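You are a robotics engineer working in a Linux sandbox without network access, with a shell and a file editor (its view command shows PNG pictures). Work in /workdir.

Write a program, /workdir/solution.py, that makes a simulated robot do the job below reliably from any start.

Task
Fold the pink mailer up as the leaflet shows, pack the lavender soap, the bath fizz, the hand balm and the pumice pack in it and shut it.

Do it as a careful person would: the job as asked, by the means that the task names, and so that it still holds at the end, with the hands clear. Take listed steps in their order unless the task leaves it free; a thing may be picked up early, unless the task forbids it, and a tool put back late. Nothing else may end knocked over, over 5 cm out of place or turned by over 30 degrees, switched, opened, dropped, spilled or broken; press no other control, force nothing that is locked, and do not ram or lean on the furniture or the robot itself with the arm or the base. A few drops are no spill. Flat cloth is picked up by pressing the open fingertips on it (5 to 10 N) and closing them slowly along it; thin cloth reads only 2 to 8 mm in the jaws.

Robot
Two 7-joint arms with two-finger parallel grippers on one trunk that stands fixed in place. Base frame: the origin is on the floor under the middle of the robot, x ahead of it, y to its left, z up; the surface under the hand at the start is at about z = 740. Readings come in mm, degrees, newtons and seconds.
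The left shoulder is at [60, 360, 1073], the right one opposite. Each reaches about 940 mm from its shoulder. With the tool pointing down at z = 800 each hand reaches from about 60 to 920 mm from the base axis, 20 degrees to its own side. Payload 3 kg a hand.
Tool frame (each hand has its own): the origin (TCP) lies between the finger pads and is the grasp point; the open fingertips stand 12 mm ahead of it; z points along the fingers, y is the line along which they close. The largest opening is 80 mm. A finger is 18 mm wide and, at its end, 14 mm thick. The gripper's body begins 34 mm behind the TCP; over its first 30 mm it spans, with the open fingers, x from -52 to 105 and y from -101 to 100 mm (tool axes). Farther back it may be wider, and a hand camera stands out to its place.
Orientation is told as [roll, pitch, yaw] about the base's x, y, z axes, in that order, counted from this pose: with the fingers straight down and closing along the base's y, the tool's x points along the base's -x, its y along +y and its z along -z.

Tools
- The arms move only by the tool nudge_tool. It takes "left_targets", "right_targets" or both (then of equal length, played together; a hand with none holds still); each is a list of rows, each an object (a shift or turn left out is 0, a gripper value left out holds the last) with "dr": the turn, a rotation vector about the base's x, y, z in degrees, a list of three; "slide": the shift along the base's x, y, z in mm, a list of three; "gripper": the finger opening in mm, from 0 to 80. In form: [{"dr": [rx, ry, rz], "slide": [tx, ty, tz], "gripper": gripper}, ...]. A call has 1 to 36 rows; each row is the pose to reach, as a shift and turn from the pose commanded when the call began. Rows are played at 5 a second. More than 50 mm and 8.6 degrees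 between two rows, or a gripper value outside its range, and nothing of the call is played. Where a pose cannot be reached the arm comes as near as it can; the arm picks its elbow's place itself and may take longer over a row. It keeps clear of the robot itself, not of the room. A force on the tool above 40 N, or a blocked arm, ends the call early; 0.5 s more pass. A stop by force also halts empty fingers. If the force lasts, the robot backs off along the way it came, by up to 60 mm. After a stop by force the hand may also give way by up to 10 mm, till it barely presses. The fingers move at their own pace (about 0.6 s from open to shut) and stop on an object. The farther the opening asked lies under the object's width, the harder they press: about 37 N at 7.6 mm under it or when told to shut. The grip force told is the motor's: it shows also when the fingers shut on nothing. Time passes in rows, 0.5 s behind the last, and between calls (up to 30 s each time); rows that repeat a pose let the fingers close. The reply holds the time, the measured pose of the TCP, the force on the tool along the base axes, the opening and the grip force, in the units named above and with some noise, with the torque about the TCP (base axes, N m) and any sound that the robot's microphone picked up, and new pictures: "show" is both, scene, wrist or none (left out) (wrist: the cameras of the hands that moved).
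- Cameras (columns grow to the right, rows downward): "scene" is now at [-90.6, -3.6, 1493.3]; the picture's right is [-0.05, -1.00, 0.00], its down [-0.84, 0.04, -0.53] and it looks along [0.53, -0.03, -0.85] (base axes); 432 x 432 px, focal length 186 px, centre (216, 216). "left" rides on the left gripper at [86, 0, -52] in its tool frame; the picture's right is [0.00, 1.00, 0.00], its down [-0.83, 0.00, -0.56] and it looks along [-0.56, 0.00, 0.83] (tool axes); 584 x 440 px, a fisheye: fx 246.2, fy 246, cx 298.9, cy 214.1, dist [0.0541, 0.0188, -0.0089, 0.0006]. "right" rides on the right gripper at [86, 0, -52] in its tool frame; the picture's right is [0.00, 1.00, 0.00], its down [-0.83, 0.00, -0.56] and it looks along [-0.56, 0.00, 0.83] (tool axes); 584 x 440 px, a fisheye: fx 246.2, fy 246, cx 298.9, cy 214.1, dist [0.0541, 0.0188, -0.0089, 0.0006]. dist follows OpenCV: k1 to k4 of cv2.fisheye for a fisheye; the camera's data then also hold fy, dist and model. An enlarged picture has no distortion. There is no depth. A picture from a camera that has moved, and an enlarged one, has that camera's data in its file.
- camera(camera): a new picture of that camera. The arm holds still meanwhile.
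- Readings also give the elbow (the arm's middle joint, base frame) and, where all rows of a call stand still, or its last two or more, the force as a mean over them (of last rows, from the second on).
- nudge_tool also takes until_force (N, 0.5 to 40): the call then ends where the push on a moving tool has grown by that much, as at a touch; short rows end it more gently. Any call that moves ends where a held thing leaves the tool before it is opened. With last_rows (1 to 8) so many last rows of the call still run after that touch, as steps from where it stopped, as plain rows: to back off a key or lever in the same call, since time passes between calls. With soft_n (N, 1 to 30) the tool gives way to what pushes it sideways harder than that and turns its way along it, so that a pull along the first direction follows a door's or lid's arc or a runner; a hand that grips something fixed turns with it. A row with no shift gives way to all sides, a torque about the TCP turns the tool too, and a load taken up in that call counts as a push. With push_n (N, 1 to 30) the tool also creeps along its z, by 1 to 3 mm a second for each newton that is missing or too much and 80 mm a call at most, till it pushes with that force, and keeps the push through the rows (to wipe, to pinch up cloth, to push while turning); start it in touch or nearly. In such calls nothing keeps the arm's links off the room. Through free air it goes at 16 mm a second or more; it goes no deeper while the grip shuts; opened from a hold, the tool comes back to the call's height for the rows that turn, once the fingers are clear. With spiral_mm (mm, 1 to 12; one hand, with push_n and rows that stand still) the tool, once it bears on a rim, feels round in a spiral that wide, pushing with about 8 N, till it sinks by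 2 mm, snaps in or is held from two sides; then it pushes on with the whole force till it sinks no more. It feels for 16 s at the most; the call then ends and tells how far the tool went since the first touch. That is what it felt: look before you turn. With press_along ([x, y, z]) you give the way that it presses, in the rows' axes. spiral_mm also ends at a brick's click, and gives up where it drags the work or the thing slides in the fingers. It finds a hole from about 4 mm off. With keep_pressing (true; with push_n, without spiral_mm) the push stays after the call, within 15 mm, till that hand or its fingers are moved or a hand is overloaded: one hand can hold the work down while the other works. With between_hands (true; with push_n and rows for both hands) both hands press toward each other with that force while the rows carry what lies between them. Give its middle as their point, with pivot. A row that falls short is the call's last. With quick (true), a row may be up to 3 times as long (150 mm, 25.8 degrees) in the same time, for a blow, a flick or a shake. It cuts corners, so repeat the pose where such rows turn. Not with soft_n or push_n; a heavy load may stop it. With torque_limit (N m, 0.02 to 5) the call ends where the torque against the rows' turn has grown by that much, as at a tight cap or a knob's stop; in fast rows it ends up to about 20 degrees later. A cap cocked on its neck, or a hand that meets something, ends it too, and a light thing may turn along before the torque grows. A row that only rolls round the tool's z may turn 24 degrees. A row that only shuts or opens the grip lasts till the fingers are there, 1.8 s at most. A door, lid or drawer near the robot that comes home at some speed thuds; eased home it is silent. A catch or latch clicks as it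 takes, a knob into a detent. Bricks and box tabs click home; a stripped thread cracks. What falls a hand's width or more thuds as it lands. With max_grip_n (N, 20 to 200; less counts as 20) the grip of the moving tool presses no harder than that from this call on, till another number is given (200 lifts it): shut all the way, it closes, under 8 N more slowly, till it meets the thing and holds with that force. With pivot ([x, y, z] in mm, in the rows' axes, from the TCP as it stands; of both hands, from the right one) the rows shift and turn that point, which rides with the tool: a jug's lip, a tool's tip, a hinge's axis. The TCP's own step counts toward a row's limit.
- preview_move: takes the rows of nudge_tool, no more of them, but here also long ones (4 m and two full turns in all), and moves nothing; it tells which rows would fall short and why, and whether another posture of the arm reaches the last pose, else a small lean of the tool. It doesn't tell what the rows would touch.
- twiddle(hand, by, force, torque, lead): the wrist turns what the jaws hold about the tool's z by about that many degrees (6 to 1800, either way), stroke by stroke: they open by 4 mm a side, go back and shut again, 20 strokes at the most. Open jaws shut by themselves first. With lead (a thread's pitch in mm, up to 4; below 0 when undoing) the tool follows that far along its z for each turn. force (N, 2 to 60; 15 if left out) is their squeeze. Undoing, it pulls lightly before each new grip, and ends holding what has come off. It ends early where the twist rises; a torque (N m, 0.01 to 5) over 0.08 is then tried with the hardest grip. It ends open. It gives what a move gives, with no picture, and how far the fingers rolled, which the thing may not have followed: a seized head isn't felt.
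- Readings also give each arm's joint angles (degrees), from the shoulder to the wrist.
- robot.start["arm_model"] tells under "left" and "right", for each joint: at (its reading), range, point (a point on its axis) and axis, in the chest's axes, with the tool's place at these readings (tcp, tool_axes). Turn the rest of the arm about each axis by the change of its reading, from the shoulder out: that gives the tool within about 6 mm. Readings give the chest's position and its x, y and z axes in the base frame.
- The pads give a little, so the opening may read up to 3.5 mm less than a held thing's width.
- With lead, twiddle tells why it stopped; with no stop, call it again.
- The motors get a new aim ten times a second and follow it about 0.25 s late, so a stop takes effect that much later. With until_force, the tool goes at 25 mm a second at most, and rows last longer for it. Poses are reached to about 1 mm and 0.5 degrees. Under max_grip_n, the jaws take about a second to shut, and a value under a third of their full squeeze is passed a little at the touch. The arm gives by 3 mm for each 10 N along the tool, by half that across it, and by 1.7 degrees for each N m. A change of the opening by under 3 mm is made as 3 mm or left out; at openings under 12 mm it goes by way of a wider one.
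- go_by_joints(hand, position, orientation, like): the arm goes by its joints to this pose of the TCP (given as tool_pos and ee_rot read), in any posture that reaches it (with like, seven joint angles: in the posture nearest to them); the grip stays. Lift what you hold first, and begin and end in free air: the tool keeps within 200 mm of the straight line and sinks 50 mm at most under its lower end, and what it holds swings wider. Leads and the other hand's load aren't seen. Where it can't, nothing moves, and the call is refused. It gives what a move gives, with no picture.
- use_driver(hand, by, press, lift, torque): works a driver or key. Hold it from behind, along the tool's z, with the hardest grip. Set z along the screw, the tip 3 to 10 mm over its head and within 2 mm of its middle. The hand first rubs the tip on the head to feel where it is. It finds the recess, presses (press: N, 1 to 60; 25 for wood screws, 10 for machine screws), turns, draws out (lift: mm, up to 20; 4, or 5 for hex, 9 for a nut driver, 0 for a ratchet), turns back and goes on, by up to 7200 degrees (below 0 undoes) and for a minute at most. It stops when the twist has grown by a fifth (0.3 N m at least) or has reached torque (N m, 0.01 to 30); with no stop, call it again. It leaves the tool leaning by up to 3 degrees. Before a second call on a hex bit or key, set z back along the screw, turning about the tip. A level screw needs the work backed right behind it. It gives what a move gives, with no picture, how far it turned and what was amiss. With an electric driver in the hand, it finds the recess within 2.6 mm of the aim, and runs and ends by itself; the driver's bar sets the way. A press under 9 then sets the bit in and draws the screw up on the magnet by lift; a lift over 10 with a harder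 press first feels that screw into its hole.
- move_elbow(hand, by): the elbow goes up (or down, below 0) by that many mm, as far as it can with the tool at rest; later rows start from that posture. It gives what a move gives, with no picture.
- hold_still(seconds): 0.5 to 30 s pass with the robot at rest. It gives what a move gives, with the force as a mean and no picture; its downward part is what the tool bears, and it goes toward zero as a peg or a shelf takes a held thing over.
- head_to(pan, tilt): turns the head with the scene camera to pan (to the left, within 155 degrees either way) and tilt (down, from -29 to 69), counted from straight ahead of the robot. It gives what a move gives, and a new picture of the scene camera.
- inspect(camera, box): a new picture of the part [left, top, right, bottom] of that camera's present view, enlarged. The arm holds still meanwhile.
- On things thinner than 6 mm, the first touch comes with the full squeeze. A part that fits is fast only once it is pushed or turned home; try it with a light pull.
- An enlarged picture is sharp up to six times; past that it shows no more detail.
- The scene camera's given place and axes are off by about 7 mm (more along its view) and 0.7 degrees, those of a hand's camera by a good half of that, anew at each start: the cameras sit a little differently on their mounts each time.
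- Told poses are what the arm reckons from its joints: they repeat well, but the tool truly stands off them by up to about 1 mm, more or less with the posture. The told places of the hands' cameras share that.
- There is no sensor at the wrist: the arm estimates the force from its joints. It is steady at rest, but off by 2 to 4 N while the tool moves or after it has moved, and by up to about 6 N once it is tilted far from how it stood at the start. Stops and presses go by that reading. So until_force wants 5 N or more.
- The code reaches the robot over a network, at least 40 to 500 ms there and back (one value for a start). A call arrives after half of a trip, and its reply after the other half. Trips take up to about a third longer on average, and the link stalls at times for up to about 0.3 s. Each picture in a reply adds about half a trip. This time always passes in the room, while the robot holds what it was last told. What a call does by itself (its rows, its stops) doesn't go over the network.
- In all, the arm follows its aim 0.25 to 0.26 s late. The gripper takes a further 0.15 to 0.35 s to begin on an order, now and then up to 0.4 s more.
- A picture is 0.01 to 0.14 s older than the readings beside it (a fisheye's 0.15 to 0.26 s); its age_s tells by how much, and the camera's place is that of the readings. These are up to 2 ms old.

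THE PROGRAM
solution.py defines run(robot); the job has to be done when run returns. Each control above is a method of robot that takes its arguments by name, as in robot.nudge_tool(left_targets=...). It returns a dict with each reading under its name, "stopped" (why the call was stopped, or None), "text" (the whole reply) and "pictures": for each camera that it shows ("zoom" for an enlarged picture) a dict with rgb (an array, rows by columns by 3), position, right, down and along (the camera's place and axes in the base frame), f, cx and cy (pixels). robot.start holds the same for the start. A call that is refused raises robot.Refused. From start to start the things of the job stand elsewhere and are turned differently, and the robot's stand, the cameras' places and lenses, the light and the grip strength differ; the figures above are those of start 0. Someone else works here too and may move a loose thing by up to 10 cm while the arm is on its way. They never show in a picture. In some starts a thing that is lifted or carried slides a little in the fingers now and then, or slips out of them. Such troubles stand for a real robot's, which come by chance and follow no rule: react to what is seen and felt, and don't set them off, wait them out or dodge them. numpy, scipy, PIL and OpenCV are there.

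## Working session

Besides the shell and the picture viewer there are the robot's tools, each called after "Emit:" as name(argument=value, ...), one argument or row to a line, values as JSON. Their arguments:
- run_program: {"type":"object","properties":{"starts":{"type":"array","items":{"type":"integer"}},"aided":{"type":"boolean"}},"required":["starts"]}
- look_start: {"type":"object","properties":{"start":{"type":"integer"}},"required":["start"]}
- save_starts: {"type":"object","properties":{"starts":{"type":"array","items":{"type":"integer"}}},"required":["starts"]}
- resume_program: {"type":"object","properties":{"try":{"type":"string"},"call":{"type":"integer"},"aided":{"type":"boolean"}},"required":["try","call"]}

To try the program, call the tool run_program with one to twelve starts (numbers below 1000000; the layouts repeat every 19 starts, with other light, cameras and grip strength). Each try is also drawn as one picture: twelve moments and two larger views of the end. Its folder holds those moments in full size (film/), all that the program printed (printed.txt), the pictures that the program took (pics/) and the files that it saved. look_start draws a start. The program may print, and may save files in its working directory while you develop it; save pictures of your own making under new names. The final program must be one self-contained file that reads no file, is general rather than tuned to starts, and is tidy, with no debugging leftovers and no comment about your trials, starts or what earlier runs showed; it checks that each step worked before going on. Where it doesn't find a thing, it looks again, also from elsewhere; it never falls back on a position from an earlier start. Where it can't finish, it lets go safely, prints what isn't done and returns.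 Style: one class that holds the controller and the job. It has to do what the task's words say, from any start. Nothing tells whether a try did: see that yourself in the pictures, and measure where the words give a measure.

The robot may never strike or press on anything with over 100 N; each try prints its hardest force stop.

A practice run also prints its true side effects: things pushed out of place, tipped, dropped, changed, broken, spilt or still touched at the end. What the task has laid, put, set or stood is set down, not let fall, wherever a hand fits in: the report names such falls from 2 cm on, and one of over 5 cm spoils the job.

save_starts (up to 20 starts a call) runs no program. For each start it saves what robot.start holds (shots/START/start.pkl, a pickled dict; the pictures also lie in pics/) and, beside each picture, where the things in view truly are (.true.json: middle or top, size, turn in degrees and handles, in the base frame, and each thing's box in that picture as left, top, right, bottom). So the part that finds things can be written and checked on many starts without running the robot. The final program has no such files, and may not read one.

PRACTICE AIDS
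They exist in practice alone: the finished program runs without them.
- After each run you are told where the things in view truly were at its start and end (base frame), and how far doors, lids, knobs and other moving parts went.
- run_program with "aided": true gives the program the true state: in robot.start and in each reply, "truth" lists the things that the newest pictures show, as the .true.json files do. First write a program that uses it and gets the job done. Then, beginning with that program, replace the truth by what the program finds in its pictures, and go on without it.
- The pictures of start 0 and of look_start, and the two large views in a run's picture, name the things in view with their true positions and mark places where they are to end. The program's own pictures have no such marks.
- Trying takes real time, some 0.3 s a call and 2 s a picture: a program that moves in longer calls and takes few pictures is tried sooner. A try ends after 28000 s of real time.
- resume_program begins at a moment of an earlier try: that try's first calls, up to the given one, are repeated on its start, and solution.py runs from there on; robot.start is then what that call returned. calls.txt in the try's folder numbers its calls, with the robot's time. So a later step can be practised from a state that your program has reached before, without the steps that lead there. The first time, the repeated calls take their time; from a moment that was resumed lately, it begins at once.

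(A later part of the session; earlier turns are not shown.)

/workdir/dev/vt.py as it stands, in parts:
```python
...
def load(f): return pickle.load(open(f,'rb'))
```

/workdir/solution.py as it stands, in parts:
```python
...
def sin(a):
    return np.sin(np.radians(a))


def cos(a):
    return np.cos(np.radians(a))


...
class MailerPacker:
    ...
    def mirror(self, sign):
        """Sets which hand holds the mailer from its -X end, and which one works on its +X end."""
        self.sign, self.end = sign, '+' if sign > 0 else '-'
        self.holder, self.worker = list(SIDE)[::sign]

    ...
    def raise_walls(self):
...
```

```bash
cd /workdir; for r in 070 071 072 073 074; do echo "--- $r"; cut -c1-220 runs/${r}_start3/log.txt | head -14; done; cat dev/e1.py
```

```text
--- 070
start t143.3 left tip[-9.7  2.9  7.8] F[-2.1 -0.7 21.3] T[-0.12  0.11  0.02] right tip[-27.8 -87.8  25.9] F[ 1.  -1.1 -4.8] T[0.17 0.07 0.23]
time: 143.3
left_tool_pos: [468.8, -52.5, 758.6]
left_ee_rot: [0.1, -26.3, -91.8]
left_wrist_force: [-2.1, -0.7, 21.3]
left_wrist_torque: [-0.12, 0.11, 0.02]
left_width: 80.0
left_gripper_force: 0.1
left_joint angles: [42.6, 36.4, 4.4, 119.9, 73.3, 16.7, -116.0]
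left_elbow: [241.9, 183.9, 1279.0]
right_tool_pos: [447.1, -155.2, 775.3]
right_ee_rot: [-0.1, -38.1, 88.3]
right_wrist_force: [1.0, -1.1, -4.8]
right_wrist_torque: [0.17, 0.07, 0.23]
--- 071
  1 t144 run:1343 R[-28 -90 27.5] F[1 0 -3] w0 box[-1 -0 0 -0] fr=47 ba=14 
45 t144.3 l tip[-9.7  5.1  7.3] F[-2.  -0.3 21.2] T[-0.14  0.16  0.  ] r tip[-27.8 -90.3  27.5] F[ 1.3  0.1 -3.4] T[0.06 0.19 0.06] [477.4 -63.4  -2.3] 741.0 47.0 13.8
  2 t145 run:1343 R[-27 -88 30.7] F[0 -2 -3] w0 box[-1 1 0 0] fr=50 ba=14 
50 t145.2 l tip[-9.3  5.8  7.2] F[-1.7 -0.1 20.8] T[-0.06  0.08 -0.07] r tip[-27.4 -87.5  30.7] F[ 0.1 -1.7 -2.8] T[ 0.06 -0.01  0.  ] [477.6 -62.4  -1.7] 741.0 50.5 14.0
  3 t146 run:1343 R[-27 -85 33.8] F[1 -4 -3] w0 box[-1 1 0 0] fr=55 ba=14 
55 t146.1 l tip[-9.3  5.9  7.2] F[-1.5  0.1 20.9] T[-0.08  0.08 -0.07] r tip[-27.4 -85.4  33.8] F[ 1.  -3.9 -3.4] T[ 0.08 -0.02 -0.05] [477.6 -62.4  -1.7] 741.0 54.6 14.0
  4 t147 run:1343 R[-27 -82 35.9] F[1 -4 -3] w0 box[-0 1 0 -0] fr=60 ba=14 
60 t147.1 l tip[-9.3  6.   7.2] F[-1.6  0.8 20.9] T[-0.09  0.07 -0.04] r tip[-26.8 -81.9  35.9] F[ 0.8 -4.1 -3.1] T[ 0.08 -0.09 -0.01] [477.8 -62.4  -2.3] 741.0 59.5 13.9
  5 t148 run:1343 R[-27 -78 37.5] F[1 -3 -2] w0 box[-0 1 0 -0] fr=64 ba=14 
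65 t148.1 l tip[-9.3  6.   7.2] F[-1.4  0.  20.9] T[-0.07  0.05 -0.08] r tip[-26.6 -78.4  37.5] F[ 1.  -3.3 -2.3] T[-0.01 -0.1   0.04] [477.8 -62.4  -2.3] 741.0 64.5 13.9
  6 t149 run:1343 R[-27 -75 40.2] F[0 -3 -3] w0 box[-0 1 0 -0] fr=70 ba=14 
70 t149.0 l tip[-9.3  6.   7.2] F[-1.5  0.8 21.1] T[-0.07  0.07 -0.08] r tip[-27.2 -75.1  40.2] F[ 0.3 -3.4 -3.4] T[ 0.08 -0.09 -0.01] [477.8 -62.4  -2.3] 741.0 69.5 13.9
  7 t150 run:1343 R[-27 -67 42.6] F[0 -2 -2] w0 box[-0 1 0 -0] fr=79 ba=14 
80 t150.0 l tip[-9.3  6.1  7.2] F[-1.6  0.3 21. ] T[-0.07  0.06 -0.09] r tip[-26.7 -67.2  42.6] F[ 0.  -2.4 -1.7] T[ 0.04 -0.12  0.05] [477.8 -62.4  -2.3] 741.0 79.3 13.9
--- 072
  1 t145 run:1343 R[-27 -79 38.0] F[1 -3 -3] w0  
--- 073
  1 t145 run:1343 R[-27 -79 38.0] F[1 -3 -3] w0 box[-1 1 0 -0] fr=64 ba=14 
65 t144.7 l tip[-9.5  5.6  7.4] F[-1.2 -0.3 20.5] r tip[-27.  -78.5  38. ] F[ 1.  -3.4 -2.9] [477.6 -62.4  -2.3] 741.0 64.4 14.0 [-51 51 51 149 -46 -0 -53]
  2 t146 run:1343 R[-28 -91 28.5] F[0 0 -0] w0 box[-1 1 0 -0] fr=47 ba=14 
45 t145.8 l tip[-9.5  5.7  7.4] F[-1.4  0.5 20.8] r tip[-27.6 -90.6  28.5] F[ 0.3  0.  -0.3] [477.6 -62.4  -2.3] 741.0 46.7 14.0 [-52 52 49 149 -47 -0 -55]
  3 t147 run:1343 R[-28 -71 41.1] F[1 -5 -2] w0 box[-1 1 0 -0] fr=75 ba=14 
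75 t147.2 l tip[-9.5  5.7  7.4] F[-1.4 -0.2 20.4] r tip[-27.6 -70.8  41.1] F[ 0.7 -5.4 -1.6] [477.6 -62.4  -2.3] 741.0 75.0 14.0 [-50 51 51 149 -46 -1 -52]
  4 t149 run:1343 R[-28 -90 28.6] F[-1 1 -1] w0 box[-1 1 0 -0] fr=47 ba=14 
45 t148.6 l tip[-9.4  5.7  7.4] F[-1.2  0.5 20.9] r tip[-27.9 -89.7  28.6] F[-0.7  1.4 -1. ] [477.6 -62.4  -2.3] 741.0 47.4 14.0 [-52 52 49 149 -47 -0 -55]
  5 t150 run:1343 R[-28 -63 43.1] F[-1 -4 -1] w0 box[-1 1 0 -0] fr=85 ba=14 
85 t150.1 l tip[-9.4  5.7  7.4] F[-1.1 -0.1 20.5] r tip[-27.8 -62.5  43.1] F[-0.8 -4.2 -1.1] [477.6 -62.4  -2.3] 741.0 85.0 14.0 [-48 50 51 149 -45 -1 -51]
  6 t152 run:1343 R[-28 -84 33.8] F[-0 0 -1] w0 box[-1 1 0 -0] fr=56 ba=14 
55 t151.5 l tip[-9.4  5.8  7.4] F[-1.5  0.2 21.1] r tip[-27.7 -84.1  33.8] F[ 0.   0.2 -1.3] [477.6 -62.4  -2.3] 741.0 55.6 13.9 [-52 52 50 149 -47 -0 -54]
  7 t153 run:1343 R[-27 -46 42.4] F[-0 -4 -0] w0 box[-0 1 0 -0] fr=105 ba=14 
105 t153.2 l tip[-9.4  5.8  7.4] F[-0.7 -0.2 19.9] r tip[-27.3 -46.2  42.4] F[-0.2 -4.  -0.4] [477.8 -62.4  -2.3] 741.0 105.2 13.9 [-44 50 50 148 -44 -3 -50]
--- 074
  1 t146 run:1343 R[-27 -38 40.4] F[-0 -3 1] w0 box[-0 3 0 -0] fr=113 ba=14 
115 t145.7 l tip[-9.2  6.9  7.4] F[-0.9  2.2 20.7] r tip[-27.3 -38.2  40.4] F[-0.5 -3.   1.3] [478.  -60.4  -2.3] 741.0 113.3 14.2 [43 36 4 120 73 17 -116]
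  2 t147 run:1343 R[-28 -22 30.2] F[-0 -3 4] w0 box[-0 3 0 -0] fr=136 ba=14 
139 t147.0 l tip[-9.2  6.9  7.4] F[-0.7  2.5 20.5] r tip[-27.6 -22.5  30.2] F[-0.2 -2.8  3.8] [478.  -60.4  -2.3] 741.0 136.1 14.2 [43 36 4 120 73 17 -116]
def run(robot):
    s=setup(robot); s.place=np.array([478,-67,-2.]); s.slip(6)
    def show(tag):
        r=s.reply; tp,tf=true_state(s.robot.truth); both(tag,'t%.1f'%r['time'],*['%s tip%s F%s'%(h[0],np.round(moved(s.local(s.pose(h)),(0,0,12)),1),np.round(r[h+'_wrist_force'],1)) for h in SIDE],np.round(tp,1),s.robot.truth['pink mailer']['centre'][2],tf.get('front'),tf.get('back'),ints(r['left_joint angles']))
    for h,p in ((s.holder,s.pressing(5,-1)),(s.worker,s.behind_front(45,44))): s.aim[h]=on_table(*s.place)@s.mirrored(p)
    s.slip(-2)
    try:
        for seq in ((45,55,65,75,85,95,105,115),(125,135,139)):
            s.move(s.worker, *map(s.behind_front,seq), step=12, retries=0); show(seq[-1])
    except RuntimeError as e: both(e); show('stop')
```

```bash
cd /workdir; for r in runs/069_*; do echo "--- $r"; grep -E "q3=|tidied|FAILED" $r/log.txt | awk '{ if ($1=="tidied") printf "T%s ", $5; else if ($1=="!!") printf "FAIL "; else { for(i=1;i<=NF;i++) if ($i ~ /^q3=/) printf "%s:%s ", $3, substr($i,4) } } END {print ""}' | cut -c1-900; done; cat dev/arm.py; python3 -c "
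import pickle; s=pickle.load(open('shots/0/start.pkl','rb'))
for j in s['arm_model']['left']['joints'] if 'joints' in s['arm_model']['left'] else s['arm_model']['left'].items(): print(j)"
```

```text
--- runs/069_start0
T0 T-0 T0 
--- runs/069_start1
home:414:-128 T0 prise_front:895:72 prise_front:895:72 raise_walls:950:107 home:414:138 T0 steady_lid:1034:71 lift_side:1052:74 lift_side:1054:71 first_side:1092:70 free_lid:1040:71 free_lid:1041:71 free_lid:1043:123 home:414:140 T0 T0 T0 T0 T-0 T0 
--- runs/069_start13
FAIL let_go:433:91 home:414:141 T138 prise_front:884:137 FAIL home:414:138 home:414:139 T138 prise_front:884:138 FAIL home:414:138 home:414:138 T137 prise_front:884:137 FAIL home:414:137 home:414:138 T136 
--- runs/069_start14
prise_front:895:74 prise_front:895:75 prise_front:899:71 raise_walls:950:109 home:414:139 T0 T0 T0 T0 T-0 T-0 T0 
--- runs/069_start16
prise_front:895:72 prise_front:895:72 pin_front:921:-71 raise_back:936:-115 raise_back:937:-91 raise_back:938:-117 raise_back:939:-113 raise_back:940:-112 raise_back:941:-112 raise_back:943:-99 raise_walls:950:105 home:414:112 home:414:-100 FAIL let_go:431:112 let_go:432:122 let_go:433:120 home:414:112 T0 let_go:431:-100 let_go:432:-99 let_go:431:-99 let_go:432:-98 FAIL let_go:431:-98 let_go:432:-96 let_go:431:-96 let_go:432:-95 FAIL let_go:431:-95 let_go:432:-94 let_go:431:-94 let_go:432:-93 FAIL let_go:431:-93 let_go:432:-92 let_go:431:-92 let_go:432:-90 
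--- runs/069_start2
FAIL T-0 prise_front:884:-80 prise_front:888:-139 prise_front:892:-133 prise_front:893:-132 prise_front:895:78 prise_front:895:79 prise_front:899:70 prise_front:901:-120 prise_front:903:-120 pin_front:921:-100 raise_back:936:-120 raise_back:937:-110 raise_back:938:-121 raise_back:938:-120 raise_back:938:-120 FAIL let_go:433:113 home:414:139 T-0 let_go:431:-120 let_go:432:-114 let_go:433:-88 T0 FAIL prise_front:895:77 prise_front:895:78 raise_walls:950:108 home:414:139 T-0 FAIL 
--- runs/069_start3
T0 FAIL let_go:433:101 home:414:140 T0 prise_front:895:73 prise_front:895:73 FAIL let_go:433:101 home:414:140 T0 FAIL FAIL 
--- runs/069_start5
FAIL prise_front:895:70 prise_front:899:71 FAIL let_go:433:111 home:414:140 T0 prise_front:895:74 prise_front:895:74 FAIL let_go:433:102 home:414:139 T0 prise_front:895:72 prise_front:895:72 FAIL let_go:433:98 home:414:139 T0 prise_front:888:-144 prise_front:892:-146 prise_front:893:-145 prise_front:895:72 prise_front:895:73 prise_front:901:-134 prise_front:903:-129 FAIL let_go:433:99 home:414:140 T0 let_go:431:-129 let_go:432:-121 let_go:433:-84 T0 
--- runs/069_start6
T-0 prise_front:895:73 prise_front:895:74 raise_walls:950:103 home:414:139 T0 free_front:967:72 take_lid:1024:73 take_lid:1025:73 steady_lid:1034:71 lift_side:1052:73 lift_side:1054:72 free_lid:1040:71 free_lid:1041:71 free_lid:1043:111 home:414:133 T0 T0 T-0 T0 
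--- runs/069_start7
T-0 raise_walls:950:76 T0 steady_lid:1034:71 lift_side:1052:74 lift_side:1054:71 first_side:1092:71 latch_side:1065:71 free_lid:1040:72 free_lid:1041:72 free_lid:1043:124 home:414:139 T0 T5 T-0 T-0 T0 FAIL T0 FAIL FAIL T0 FAIL 
--- runs/069_start8
prise_front:895:72 prise_front:895:72 raise_walls:950:103 home:414:138 T0 T5 T0 FAIL FAIL T0 FAIL T-0 FAIL T0 
--- runs/069_start9
raise_walls:950:100 home:414:138 T-0 T-0 T0 
import pickle,numpy as np,sys
sys.path.insert(0,'dev')
from lib0 import *
ST=pickle.load(open('shots/11/start.pkl','rb')); AM=ST['arm_model']; CH=np.array(ST['chest position'])
def chain(h,q):
    M=np.eye(4); pts=[]; m=AM[h]
    for p,ax,at,a in zip(np.array(m['point']),m['axis'],m['at'],q):
        pts.append((M@[*p,1])[:3]+CH); M=M@T(p)@T(R=rot(ax,a-at))@T(-p)
    return np.array(pts),T(CH)@M@T(m['tcp'],np.array(m['tool_axes']).T)
if __name__=='__main__':
    print(AM['right']); np.set_printoptions(precision=0,suppress=True,linewidth=160)
    for n,l,r in (('0',[28.6,12.6,21.4,130.1,-7.2,38.3,55.1],[33.5,35.5,-8.8,90.1,6.2,54.8,22.7]),('1',[-117.3,-25.7,154.8,150,57.7,12.3,-14.4],[31.9,31.9,13.6,129.4,79.2,12.8,-127.4]),('5',[-1.9,32.2,37.2,131.3,100.4,22.8,-157.3],[-43.9,57.1,49.2,142.3,-56.5,2.1,-44.7]),('18',[-47.6,-70.6,111.7,148.4,98.1,62.3,-14.4],[19.5,36.2,10.9,121.7,-16.5,23.6,43.5]),('054',[-33.3,48.2,64.6,131.8,-67.1,46.2,79.6],[-121.1,45.4,128.9,151.1,-37.1,66.5,34.5])):
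        for h,q in (('left',l),('right',r)):
            p,M=chain(h,q); print(n,h,'elbow',p[3],'wrist',p[5],'j7',p[6],'tcp',M[:3,3])
('at', [7.88, -16.68, 9.33, 135.15, 3.05, 61.33, 15.39])
('range', [[-164.0, 164.0], [-99.0, 99.0], [-164.0, 164.0], [6.0, 174.0], [-164.0, 164.0], [-33.0, 179.0], [-209.0, 119.0]])
('point', [[60.0, 360.0, 0.0], [60.0, 360.0, 0.0], [-29.9, 372.4, 302.7], [45.6, 348.5, 326.1], [407.4, 244.5, 214.3], [407.4, 244.5, 214.3], [492.3, 221.2, 107.3]])
('axis', [[0.0, 0.0, -1.0], [0.1371, 0.9906, 0.0], [0.2844, -0.0394, -0.9579], [0.2891, 0.9562, 0.0465], [-0.8462, 0.2325, 0.4794], [0.2649, 0.9643, -0.0001], [-0.0003, 0.0002, 1.0]])
('slides', [False, False, False, False, False, False, False])
('tcp', [492.3, 221.2, 7.3])
('tool_axes', [[-1.0, -0.0006, -0.0003], [-0.0006, 1.0, -0.0002], [0.0003, -0.0002, -1.0]])
```

```bash
cd /workdir; sed -n '/== 3 /,$p' runs/069_start13/log.txt | cut -c1-330 | sed -n '17,44p'; echo ....; sed -n '/== 3 /,$p' runs/069_start16/log.txt | cut -c1-300 | sed -n '1,44p'
```

```text
 83 t126 prise_front:903 R[-9 2 8.3] F[0 -3 19] w80 L[-28 -89 25.3] F[2 -0 -4] w0 box[3 -2 2 -0] fr=44 ba=17 
 84 t129 pin_front:917 L[-28 -33 37.0] F[-0 -0 -1] w0 box[4 28 1 -3] fr=87 ba=18 NOTE stopped in row 11 (right hand): the force on the tool passed its limit at 40 N (the readings are from after the stop); the commanded pose is now the measured one
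    q [-32 48 52 133 17 7 -98] [60 47 -24 105 76 37 -112]
 85 t131 pin_front:917 R[-9 5 7.1] F[-1 -0 16] w80 box[4 30 0 -2] fr=82 ba=18 
 86 t132 pin_front:917 L[-28 -24 29.2] F[-0 -4 2] w0 box[4 30 0 -2] fr=98 ba=18 
 87 t135 pin_front:918 L[-28 -25 8.4] F[-2 -7 8] w0 box[4 32 0 -2] fr=95 ba=18 
!! FAILED raise the front and back walls RuntimeError('the front wall did not come up')
 88 t138 let_go:431 L[-28 -29 7.5] F[0 -2 -0] w16 box[4 32 0 -2] fr=77 ba=18 
 89 t139 let_go:432 L[-28 -56 49.8] F[1 2 -2] w16 box[4 32 0 -2] fr=62 ba=18 
 90 t141 let_go:433 L[-28 -82 239.7] F[-1 0 -1] w16 q3=91 box[4 32 0 -2] fr=62 ba=18 
 91 t144 home:414 L[-137 -273 280.1] F[-0 0 -0] w16 q3=141 box[4 32 0 -2] fr=62 ba=18 
  tidied left [-131 35 138 151 -26 61 22]
 93 t148 let_go:431 R[-9 7 7.4] F[2 -1 -1] w80 box[4 33 0 -2] fr=62 ba=18 NOTE the left forearm leant on something, up to 46 N | hardest press of base, trunk or arm so far: 46 N | stopped in row 1 (left hand): the arm was blocked (forearm on something outside); the commanded pose is now the measured one
    q [-131 35 138 151 -26 61 23] [59 47 -24 105 76 36 -112]
 94 t148 let_go:431 R[-9 7 7.4] F[2 -1 -1] w80 box[4 33 0 -2] fr=62 ba=18 NOTE the left forearm leant on something, up to 18 N | hardest press of base, trunk or arm so far: 46 N
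    q [-131 35 138 151 -26 61 23] [59 47 -24 105 76 36 -112]
 95 t150 let_go:432 R[-10 32 56.8] F[2 -0 -2] w80 box[4 36 18 -2] fr=62 ba=19 NOTE the left forearm leant on something, up to 28 N | hardest press of base, trunk or arm so far: 46 N
    q [-131 35 138 151 -26 61 23] [60 39 -26 111 72 38 -111]
 96 t152 let_go:433 R[-9 36 86.4] F[2 -0 -2] w80 box[4 36 18 -2] fr=62 ba=19 NOTE the left forearm leant on something, up to 82 N | hardest press of base, trunk or arm so far: 79 N | stopped in row 3 (left hand): the arm was blocked (forearm on something outside); the commanded pose is now the measured one
    q [-131 35 138 151 -26 61 23] [61 35 -28 113 68 39 -108]
# f07 insist:1203 ok=0 seen 0.08 n554 cpu0.5 at[574 60 -179] err[-5.0 35.6 -2.0] fr=45/62(0.0) ba=20/19(0.0) HELPED
100 t154 prise_front:884 R[-12 1 87.7] F[2 1 -1] w80 L[-125 -308 274.3] F[-0 1 -1] w0 q3=137 box[-0 0 18 -0] fr=62 ba=19 NOTE the left forearm leant on something, up to 55 N | hardest press of base, trunk or arm so far: 79 N | stopped in row 2 (left hand): the arm was blocked (forearm on something outside); the commanded pose is
    q [-131 35 137 151 -26 61 22] [60 35 -28 113 68 39 -108]
!! FAILED raise the front and back walls RuntimeError('stopped in row 2 (left hand): the arm was blocked (forearm on something outside); the commanded pose is now the measured one')
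101 t156 home:414 L[-126 -308 273.9] F[-0 0 -0] w0 q3=138 box[-0 0 18 -0] fr=62 ba=19 NOTE the left forearm leant on something, up to 52 N | hardest press of base, trunk or arm so far: 79 N | stopped in row 1 (left hand): the arm was blocked (forearm on something outside); the commanded pose is now the measured one
    q [-131 35 138 151 -26 61 23] [60 35 -27 113 68 39 -109]
102 t157 home:414 L[-129 -314 279.5] F[-1 1 -1] w0 q3=139 box[-0 0 18 -0] fr=62 ba=19 NOTE the left forearm leant on something, up to 45 N | hardest press of base, trunk or arm so far: 79 N
    q [-133 37 139 152 -27 61 26] [60 35 -28 113 68 39 -109]
....
== 3 raise the front and back walls call 65 t=76
 66 t80 prise_front:884 R[-10 190 169.9] F[-0 -1 -0] w80 L[-28 -137 167.8] F[-1 -0 1] w0 box[-1 1 1 0]  
# f06 prise_front:885 ok=1 seen 0.83 n600 cpu0.2 at[437 67 -179] err[1.1 0.2 0.1] 
 70 t84 prise_front:888 R[-9 70 13.6] F[0 -1 -0] w80 L[-28 -132 8.0] F[-0 -0 -0] w0 box[-1 0 1 0]  
 71 t86 prise_front:890 L[-28 -132 0.6] F[-0 -1 1] w0 box[-1 0 1 0]  TOUCH
 72 t87 prise_front:891 L[-28 -132 2.1] F[-2 0 1] w0 box[-1 0 1 0]  
 73 t89 prise_front:892 R[-9 70 7.3] F[-1 -0 1] w80 box[-1 0 1 0]  TOUCH
 74 t90 prise_front:893 R[-9 70 6.8] F[-3 0 18] w80 box[-1 0 1 0]  
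 75 t92 prise_front:894 L[-28 -121 0.9] F[-2 -9 2] w0 box[-1 1 1 0]  
 76 t100 prise_front:895 L[-28 -40 108.1] F[1 -3 -1] w0 q3=72 box[0 23 41 0] ba=52 fr=7 ou+=3 ou-=3 
 77 t100 prise_front:895 L[-28 -33 110.7] F[-0 -2 -2] w0 q3=72 box[0 25 43 0] ba=55 fr=6 ou+=3 ou-=3 
 78 t103 prise_front:896 L[-28 -162 62.7] F[1 1 -0] w0 box[0 5 18 0] ba=19 ou+=3 ou-=3 
 79 t107 prise_front:898 L[-28 -87 22.8] F[2 1 -0] w0 box[0 0 19 0] ba=21 fr=3 ou+=3 
 80 t109 prise_front:899 L[-28 -29 103.5] F[2 -1 -3] w0 box[0 20 44 0] ba=56 fr=3 ou+=3 
 81 t111 prise_front:900 L[-28 -79 40.7] F[1 2 -2] w0 box[0 2 23 1] ba=26 fr=3 ou+=3 
 82 t115 prise_front:901 R[-10 3 59.5] F[-2 -0 0] w80 box[-1 3 23 0] fr=3 ba=25 
 83 t119 prise_front:903 R[-9 3 6.9] F[-2 -4 19] w80 L[-28 -89 26.2] F[1 -1 -3] w0 box[-1 -1 0 -1] fr=48 ba=14 
 84 t120 pin_front:917 L[-29 -76 39.7] F[1 -1 -2] w0 box[0 6 4 -1] fr=56 ba=17 NOTE stopped in row 5 (right hand): the force on the tool passed its limit at 40 N (the readings are from after the stop); the commanded pose is now the measured one
    q [-49 47 49 156 -41 -6 -57] [91 44 -42 125 100 40 -120]
 85 t122 pin_front:917 R[-8 6 6.8] F[1 -0 24] w80 box[0 6 0 -1] fr=63 ba=15 
 86 t124 pin_front:917 L[-27 -23 29.6] F[1 -2 3] w0 box[0 6 0 -1] fr=134 ba=15 
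 87 t126 pin_front:918 L[-27 -22 25.2] F[2 -2 6] w0 box[0 8 0 -1] fr=137 ba=16 fe+=-4 fe-=-4 TOUCH
 88 t127 pin_front:920 L[-27 -22 21.4] F[1 0 16] w0 box[0 8 0 -1] fr=141 ba=16 fe+=-13 fe-=-13 
 89 t130 pin_front:921 R[-10 200 129.4] F[-2 -0 0] w80 q3=-71 box[0 8 0 -1] fr=142 fe+=-13 ba=16 fe-=-13 
 90 t132 raise_back:936 R[-14 245 43.2] F[-2 -0 0] w0 q3=-115 box[0 6 0 -1] fr=142 fe+=-12 ba=20 fe-=-12 
 91 t135 raise_back:937 R[-14 127 178.6] F[-1 1 -1] w0 q3=-91 box[0 6 0 -1] fr=142 fe+=-12 li=9 ba=64 fe-=-12 
 92 t138 raise_back:938 R[-14 64 43.9] F[-2 3 0] w0 q3=-117 box[0 6 0 -1] fr=142 ba=92 fe+=-12 
 93 t143 raise_back:939 R[-15 29 38.4] F[-7 10 5] w0 q3=-113 box[0 6 0 -1] ba=132 fr=142 li=-7 fe+=-12 
 94 t144 raise_back:940 R[-13 25 36.8] F[-0 5 6] w0 q3=-112 box[2 4 0 -1] ba=135 fr=140 li=-12 fe+=-9 TOUCH
 95 t146 raise_back:941 R[-13 22 32.5] F[-1 1 24] w0 q3=-112 box[2 4 0 -1] ba=140 fr=140 li=-21 fe+=-8 be+=-6 be-=-6 
 97 t155 raise_back:943 R[-17 224 113.5] F[-2 -0 -0] w0 q3=-99 box[1 7 0 -1] fr=138 fe+=-5 ba=80 li=-9 fe-=-5 
 98 t159 raise_walls:950 L[0 -215 166.6] F[-0 0 0] w0 q3=105 box[2 27 0 -3] li=-9 ba=79 fr=85 
 99 t161 home:414 L[-0 -239 185.4] F[1 1 1] w0 q3=112 R[-16 222 125.9] F[-2 1 -0] w0 q3=-100 box[2 12 0 -3] li=-9 ba=79 fr=85 NOTE right hand out of reach, approached as far as the arm can: row 2 (row 2: joint 6, 7 at its end (1 is at the shoulder); short by 21.0 mm and 8.0 degrees)
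    q [-110 34 112 157 -36 43 -40] [128 -48 -100 132 136 -32 -208]
!! FAILED raise the front and back walls RuntimeError('the right hand could not reach its pose')
100 t162 let_go:431 L[-0 -240 185.4] F[0 1 1] w16 q3=112 box[2 12 0 -3] li=-9 ba=79 fr=85 
101 t164 let_go:432 L[-1 -240 240.8] F[0 1 -1] w16 q3=122 box[2 12 0 -3] li=-9 ba=79 fr=85 
102 t165 let_go:433 L[-1 -265 239.6] F[-0 1 -0] w16 q3=120 box[2 12 0 -3] li=-9 ba=79 fr=85 
103 t166 home:414 L[-0 -240 185.1] F[-0 1 -0] w16 q3=112 box[2 12 0 -3] li=-9 ba=79 fr=85 
  tidied left [4 -29 0 153 0 55 4]
105 t172 let_go:431 R[-17 222 126.4] F[-1 1 -0] w16 q3=-100 box[2 12 0 -3] li=-9 ba=79 fr=85 
106 t172 let_go:432 R[-18 225 132.2] F[-1 1 -0] w16 q3=-99 box[2 12 0 -3] li=-9 ba=79 fr=85 NOTE right hand out of reach, approached as far as the arm can: row 1 (row 1: joint 6, 7 at its end (1 is at the shoulder); short by 7.0 mm and 0.0 degrees)
    q [4 -29 0 153 0 55 4] [126 -49 -99 133 137 -33 -208]
107 t174 let_go:431 R[-18 225 132.1] F[-1 1 0] w32 q3=-99 box[2 12 0 -3] li=-9 ba=79 fr=85 
```

```bash
cd /workdir; cat dev/mock.py; head -c 1500 runs/069_start16/calls.txt; echo; ls runs/069_start16 | head -40; sed -n 70,72p runs/069_start16/calls.txt | cut -c1-600
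```

```text
"""Dry run: kinematic only; vision stubbed; checks row limits and counts time."""
import sys,os,pickle,runpy,numpy as np,io,contextlib,tempfile
from scipy.spatial.transform import Rotation as Rot
class Refused(Exception): pass
class Mock:
    Refused=Refused
    def __init__(s):
        s.start=pickle.load(open('/workdir/shots/11/start.pkl','rb')); s.t=0; s.calls=0; s.r=dict(s.start); s.r['stopped']=None; s.r['text']='time'; s.w=3
    def out(s): s.calls+=1; s.r['time']=s.t; return dict(s.r)
    def nudge_tool(s,**k):
        n=0; s.r['stopped']=None; s.r['text']='time'
        for h in ('left','right'):
            rows=k.get(h+'_targets')
            if not rows: continue
            assert 1<=len(rows)<=36; n=len(rows); p,R=np.zeros(3),Rot.identity()
            for i,r in enumerate(rows):
                q,Q=np.array(r['slide']),Rot.from_rotvec(r['dr'],degrees=True)
                assert np.linalg.norm(q-p)<=50 and np.degrees((Q*R.inv()).magnitude())<=8.6,'row %d %s %s'%(i,q-p,np.degrees((Q*R.inv()).magnitude()))
                p,R=q,Q
                if 'gripper' in r: assert 0<=r['gripper']<=80; s.r[h+'_width']=max(r['gripper'],s.w if k.get('max_grip_n')==20 else 3)
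            if k.get('until_force') in(6,14,20): p=p*(.5 if k['until_force']==6 else .1); s.r['stopped']=s.r['text']='as was asked'
            s.r[h+'_tool_pos']=(s.r[h+'_tool_pos']+p).round(2).tolist()
            s.r[h+'_ee_rot']=(R*Rot.from_euler('xyz',s.r[h+'_ee_rot'],degrees=True)).as_euler('xyz',degrees=True).tolist()
        s.t+=.2*n+.8; return s.out()
    def camera(s,camera): s.t+=.5; return dict(s.out(),pictures={camera:s.start['pictures'][camera]})
    def inspect(s,camera,box): assert min(box)>=0 and max(box)<=432; s.t+=.5; return dict(s.out(),pictures={'zoom':s.start['pictures'][camera]})
    def head_to(s,**k): return s.camera('scene')
    def hold_still(s,seconds): s.t+=seconds; return s.out()
    def __getattr__(s,n): return lambda **k: s.out()
os.chdir(tempfile.mkdtemp()); G={}; exec(compile(open('/workdir/solution.py').read(),'solution.py','exec'),G); C=G['MailerPacker']; m=Mock()
real_fit=C.fit; real_grip=C.best_grip
def fit(s,reach,least,learn):
    if not s.gifts and not s.folds: return real_fit(s,reach,least,learn)
    p=s.place; f=dict(s.folds); real_fit(s,reach,2,False); s.place=p; s.folds=f
    for k,v in dict(front=85,back=78,tuck=55).items():
        if s.doubt.get(k,0)>20: s.folds[k]=v
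    for k in ('wing+','wing-'):
        if k in s.doubt: s.folds[k]=100
    if s.doubt.get('lid',0)>20: s.folds['lid']=90
    s.doubt={k:min(d,6) for k,d in s.doubt.items()}; return True
def grip(s,name,*a):
    r=real_grip(s,name,*a); m.w=r[2]; m.last=s.gifts[name]; return r
real_spot=C.spot
C.fit=fit; C.best_grip=grip; C.spot=lambda s,v,n: real_spot(s,v,n) if len(v)>1 else m.last; real_packed=C.packed; C.packed=lambda s,n: real_packed(s,n) or True
real_check=C.check_side
def check(s):
    try: real_check(s)
    except RuntimeError: pass
C.check_side=check
G['run'](m); print('mock: %d calls, %.0f s'%(m.calls,m.t))
if os.path.exists('log.txt'): os.system('cp log.txt /tmp/mock_log.txt')
1 1.8 s nudge_tool
2 3.0 s head_to
3 3.9 s nudge_tool
4 4.0 s camera
5 4.5 s inspect
6 4.6 s camera
7 4.8 s camera
8 5.8 s nudge_tool
9 8.8 s nudge_tool
10 8.9 s inspect
11 9.2 s camera
12 9.3 s camera
13 12.6 s nudge_tool
14 13.4 s nudge_tool
15 13.5 s inspect
16 13.7 s inspect
17 13.8 s camera
18 13.9 s camera
19 15.9 s nudge_tool
20 16.0 s camera
21 17.1 s nudge_tool
22 18.7 s nudge_tool
23 20.5 s nudge_tool
24 21.4 s nudge_tool
25 23.8 s nudge_tool
26 25.0 s nudge_tool
27 26.0 s nudge_tool
28 27.8 s nudge_tool
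29 27.9 s camera
30 28.9 s nudge_tool
31 30.5 s nudge_tool
32 32.3 s nudge_tool
33 33.1 s nudge_tool
34 35.7 s nudge_tool
35 36.7 s nudge_tool
36 37.8 s nudge_tool
37 40.4 s nudge_tool
38 40.5 s camera
39 41.6 s nudge_tool
40 43.2 s nudge_tool
41 45.0 s nudge_tool
42 45.8 s nudge_tool
43 48.4 s nudge_tool
44 49.6 s nudge_tool
45 50.7 s nudge_tool
46 52.7 s nudge_tool
47 52.8 s inspect
48 52.9 s camera
49 53.0 s camera
50 56.5 s nudge_tool
51 56.5 s inspect
52 56.7 s camera
53 56.8 s camera
54 58.5 s nudge_tool
55 60.6 s nudge_tool
56 61.5 s nudge_tool
57 63.4 s nudge_tool
58 64.1 s nudge_tool
59 65.7 s nudge_tool
60 72.3 s nudge_tool
61 73.5 s nudge_tool
62 76.5 s nudge_tool
63 76.6 s inspect
64 76.7 s camera
65 76.8 s camera
66 80.0 s nudge_tool
67 80.1 s inspect
68 80.3 s camera
69 80.4 s camera
70 84.2 s nudge_tool
71 86.4 s nudge_tool
72 87.2 s nudge_tool
73 89.1 s nudge_tool
74 89.9 s nudge_tool
75 91.9 s nudge_tool
76 99.7 s nudge_tool
77 100.5 s nudge_tool
78
calls.txt
f01_take_stock.pkl
f02_take_stock.pkl
f03_clear_table.pkl
f04_lay_out.pkl
f05_lay_out.pkl
f06_prise_front.pkl
f07_insist.pkl
f08_insist.pkl
f09_insist.pkl
film
film.png
log.txt
pics
printed.txt
s00.pkl
s01.pkl
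s02.pkl
s03.pkl
solution.py
70 84.2 s nudge_tool
71 86.4 s nudge_tool
72 87.2 s nudge_tool
```

```bash
cd /workdir; cat > dev/iksim.py <<'EOF'
"""Kinematic mock with a differential IK, to study the elbow."""
import sys,os,pickle,numpy as np,tempfile
from scipy.spatial.transform import Rotation as Rot
ST=pickle.load(open('/workdir/shots/11/start.pkl','rb')); AM=ST['arm_model']; CH=np.array(ST['chest position'])
DOWN=np.diag([-1.,1,-1])
def rod(a,t):
    K=np.array([[0,-a[2],a[1]],[a[2],0,-a[0]],[-a[1],a[0],0]]); return np.eye(3)+np.sin(t)*K+(1-np.cos(t))*K@K
def fk(h,q):
    m=AM[h]; R=np.eye(3); t=np.zeros(3); P=[]; A=[]
    for p,ax,at,a in zip(np.array(m['point']),np.array(m['axis']),m['at'],q):
        ax=ax/np.linalg.norm(ax); P.append(R@p+t+CH); A.append(R@ax); r=rod(ax,np.radians(a-at)); t=t+R@(p-r@p); R=R@r
    x=R@m['tcp']+t+CH; P=np.array(P); A=np.array(A)
    return x,R@np.array(m['tool_axes']).T,np.r_[np.cross(A,x-P).T/1000,A.T],P
RANGE=np.array(AM['left']['range']); OPT=dict(gain=0,ref=None,mode='none')
def ik(h,q,x,R):
    q=np.array(q,float)
    for it in range(4):
        p,Q,J,P=fk(h,q); e=np.r_[(x-p)/1000,Rot.from_matrix(R@Q.T).as_rotvec()]
        Ji=J.T@np.linalg.inv(J@J.T+1e-5*np.eye(6)); d=np.degrees(Ji@e)
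        if it==0 and OPT['gain']:
            ref=OPT['ref'] if OPT['ref'] is not None else AM[h]['at']
            d+=(np.eye(7)-Ji@J)@(np.array(ref)-q)*OPT['gain']
        q=np.clip(q+d,*RANGE.T)
    return q
class Refused(Exception): pass
class Mock:
    Refused=Refused
    def __init__(s,q=None):
        s.r=dict(ST); s.r['stopped']=None; s.r['text']='time'; s.q={}; s.trace=[]; s.t=0
        for h in('left','right'): s.q[h]=np.array(q or [5,-29,0,153,0,55,5.]); s.upd(h)
        s.start=dict(s.r)
    def upd(s,h):
        p,Q,_,P=fk(h,s.q[h]); s.r[h+'_tool_pos']=p.tolist(); s.r[h+'_ee_rot']=Rot.from_matrix(Q@DOWN).as_euler('xyz',degrees=True).tolist(); s.r[h+'_joint angles']=s.q[h].tolist(); s.r[h+'_elbow']=P[3].tolist()
    def nudge_tool(s,**k):
        s.r['stopped']=None; s.r['text']='time'
        for h in('left','right'):
            rows=k.get(h+'_targets')
            if not rows: continue
            p0,Q0,_,_=fk(h,s.q[h]); last=np.zeros(6)
            if k.get('until_force') in(6,14,20):
                rows=rows[:max(1,int(len(rows)*(.5 if k['until_force']==6 else .1)))]; s.r['stopped']=s.r['text']='as was asked'
            for r in rows:
                v=np.r_[r['slide'],r['dr']]
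                for u in((v+last)/2,v): s.q[h]=ik(h,s.q[h],p0+u[:3],Rot.from_rotvec(u[3:],degrees=True).as_matrix()@Q0)
                last=v
                if 'gripper' in r: s.r[h+'_width']=max(r['gripper'],3)
            s.upd(h)
        f=sys._getframe(1)
        while f.f_code.co_name in('send','play','together','move','rise','grip','pinch','stand','touch'): f=f.f_back
        s.trace.append((f.f_code.co_name,f.f_lineno,[h[0] for h in('left','right') if h+'_targets' in k],s.q['left'].copy(),s.q['right'].copy()))
        return dict(s.r)
    def go_by_joints(s,hand,position,orientation,like):
        s.q[hand]=np.array(like,float)
        for _ in range(5): s.q[hand]=ik(hand,s.q[hand],np.array(position),Rot.from_euler('xyz',orientation,degrees=True).as_matrix()@DOWN)
        s.upd(hand); return dict(s.r)
    def __getattr__(s,n): return lambda **k: dict(s.r)
def load():
    G={}; src=''.join(open('/workdir/src/'+f+'.py').read() for f in('a_head','b_move','c_see','d_job')); exec(compile(src,'solution.py','exec'),G); C=G['MailerPacker']
    def fit(s,*a,**k):
        for k,v in dict(front=85,back=78,tuck=55).items():
            if s.doubt.get(k,0)>20: s.folds[k]=v
        for k in ('wing+','wing-'):
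            if k in s.doubt: s.folds[k]=100
        s.doubt={k:min(d,6) for k,d in s.doubt.items()}; return True
    C.fit=fit; C.seen=lambda s,*a:0; return G,C
def I(q): return '['+' '.join('%4.0f'%x for x in q)+']'
if __name__=='__main__':
    G,C=load()
    for gain,ref in((0,None),(.02,None),(.05,None),(.1,None),(.05,[0,0,0,90,0,73,-45])):
        OPT.update(gain=gain,ref=ref); print('gain',gain,ref)
        for place,sign in(((478,-67,-2),1),((437,67,-179),-1),((574,60,-179),-1)):
            m=Mock(); s=C(m); s.place=np.array(place,float); s.mirror(sign)
            try: s.raise_walls()
            except RuntimeError as e: pass
            t=[x for x in m.trace if x[0]=='pin_front'][0]; print('  ',I(t[3]),I(t[4]),' | ',' '.join('%s%.0f'%(h,x[3 if h=='l' else 4][2]) for x in m.trace[-12:] for h in x[2]))
EOF
python3 dev/iksim.py
```

```text
gain 0 None
   [  44   37    3  120   75   17 -118] [ -36   49   51  148  -13   -8  -73]  |  r51 r49 l-12 l-13 l-8 l-3 l-1 l-1 l-1 l-13 r107 l-1 r148
   [ -33   47   45  152  -34  -13  -55] [  53   35   -3  124   88   18 -124]  |  l44 l43 r-18 r-23 r-19 r-11 r-9 r-9 r-9 r-22 l107 l142 r-2
   [ -23   46   48  129   36    8 -113] [  32   44    6  108   54   21 -104]  |  l48 l47 r-3 r-0 r7 r7 r7 r7 r7 r-3 l25 l27 r-1
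gain 0.02 None
   [   7   45   33  127    3    0  -66] [ -35   50   45  145  -43   -7  -47]  |  r45 r43 l75 l59 l76 l50 l46 l46 l44 l73 r98 l131 r129
   [ -31   46   40  150  -49  -13  -41] [  10   43   36  133   22   -5  -78]  |  l40 l38 r88 r60 r76 r49 r44 r43 r41 r76 l103 l128 r131
   [ -36   58   51  130  -29    7  -63] [   2   52   33  112   -6   11  -63]  |  l51 l50 r58 r55 r76 r51 r48 r47 r46 r65 l71 l132 r135
gain 0.05 None
   [   1   48   34  126  -29    2  -40] [ -35   50   45  145  -45   -7  -46]  |  r45 r43 l75 l58 l74 l49 l46 l45 l43 l73 r98 l126 r125
   [ -30   46   40  149  -52  -14  -38] [   6   45   31  132  -31   -4  -34]  |  l39 l37 r81 r56 r73 r45 r41 r40 r38 r76 l103 l124 r126
   [ -37   58   51  130  -31    7  -61] [  -2   54   36  111  -20   12  -53]  |  l51 l50 r62 r57 r75 r52 r49 r48 r47 r66 l70 l28 r128
gain 0.1 None
   [   0   49   35  126  -31    2  -38] [ -35   51   45  145  -46   -7  -45]  |  r45 r43 l75 l58 l74 l49 l46 l45 l43 l73 r98 l123 r123
   [ -30   46   39  149  -54  -14  -36] [   6   45   31  131  -34   -4  -31]  |  l38 l36 r80 r56 r72 r44 r40 r40 r37 r76 l103 l122 r124
   [ -37   59   52  130  -31    8  -61] [  -3   55   37  111  -21   12  -52]  |  l51 l50 r61 r57 r75 r52 r49 r48 r47 r66 l66 l9 r125
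gain 0.05 [0, 0, 0, 90, 0, 73, -45]
   [   6   45   34  127   -2    0  -62] [ -35   50   48  147  -26   -8  -62]  |  r48 r46 l75 l59 l77 l51 l47 l47 l45 l73 r102 l128 r126
   [ -33   47   46  153  -30  -13  -58] [   8   43   33  133   -2   -5  -58]  |  l45 l43 r84 r58 r75 r49 r45 r45 r43 r77 l107 l125 r128
   [  -7   37   33  126   64   18 -131] [   5   50   31  112    3   11  -69]  |  l34 l35 r50 r49 r73 r48 r45 r45 r44 r61 l12 l12 r37
```

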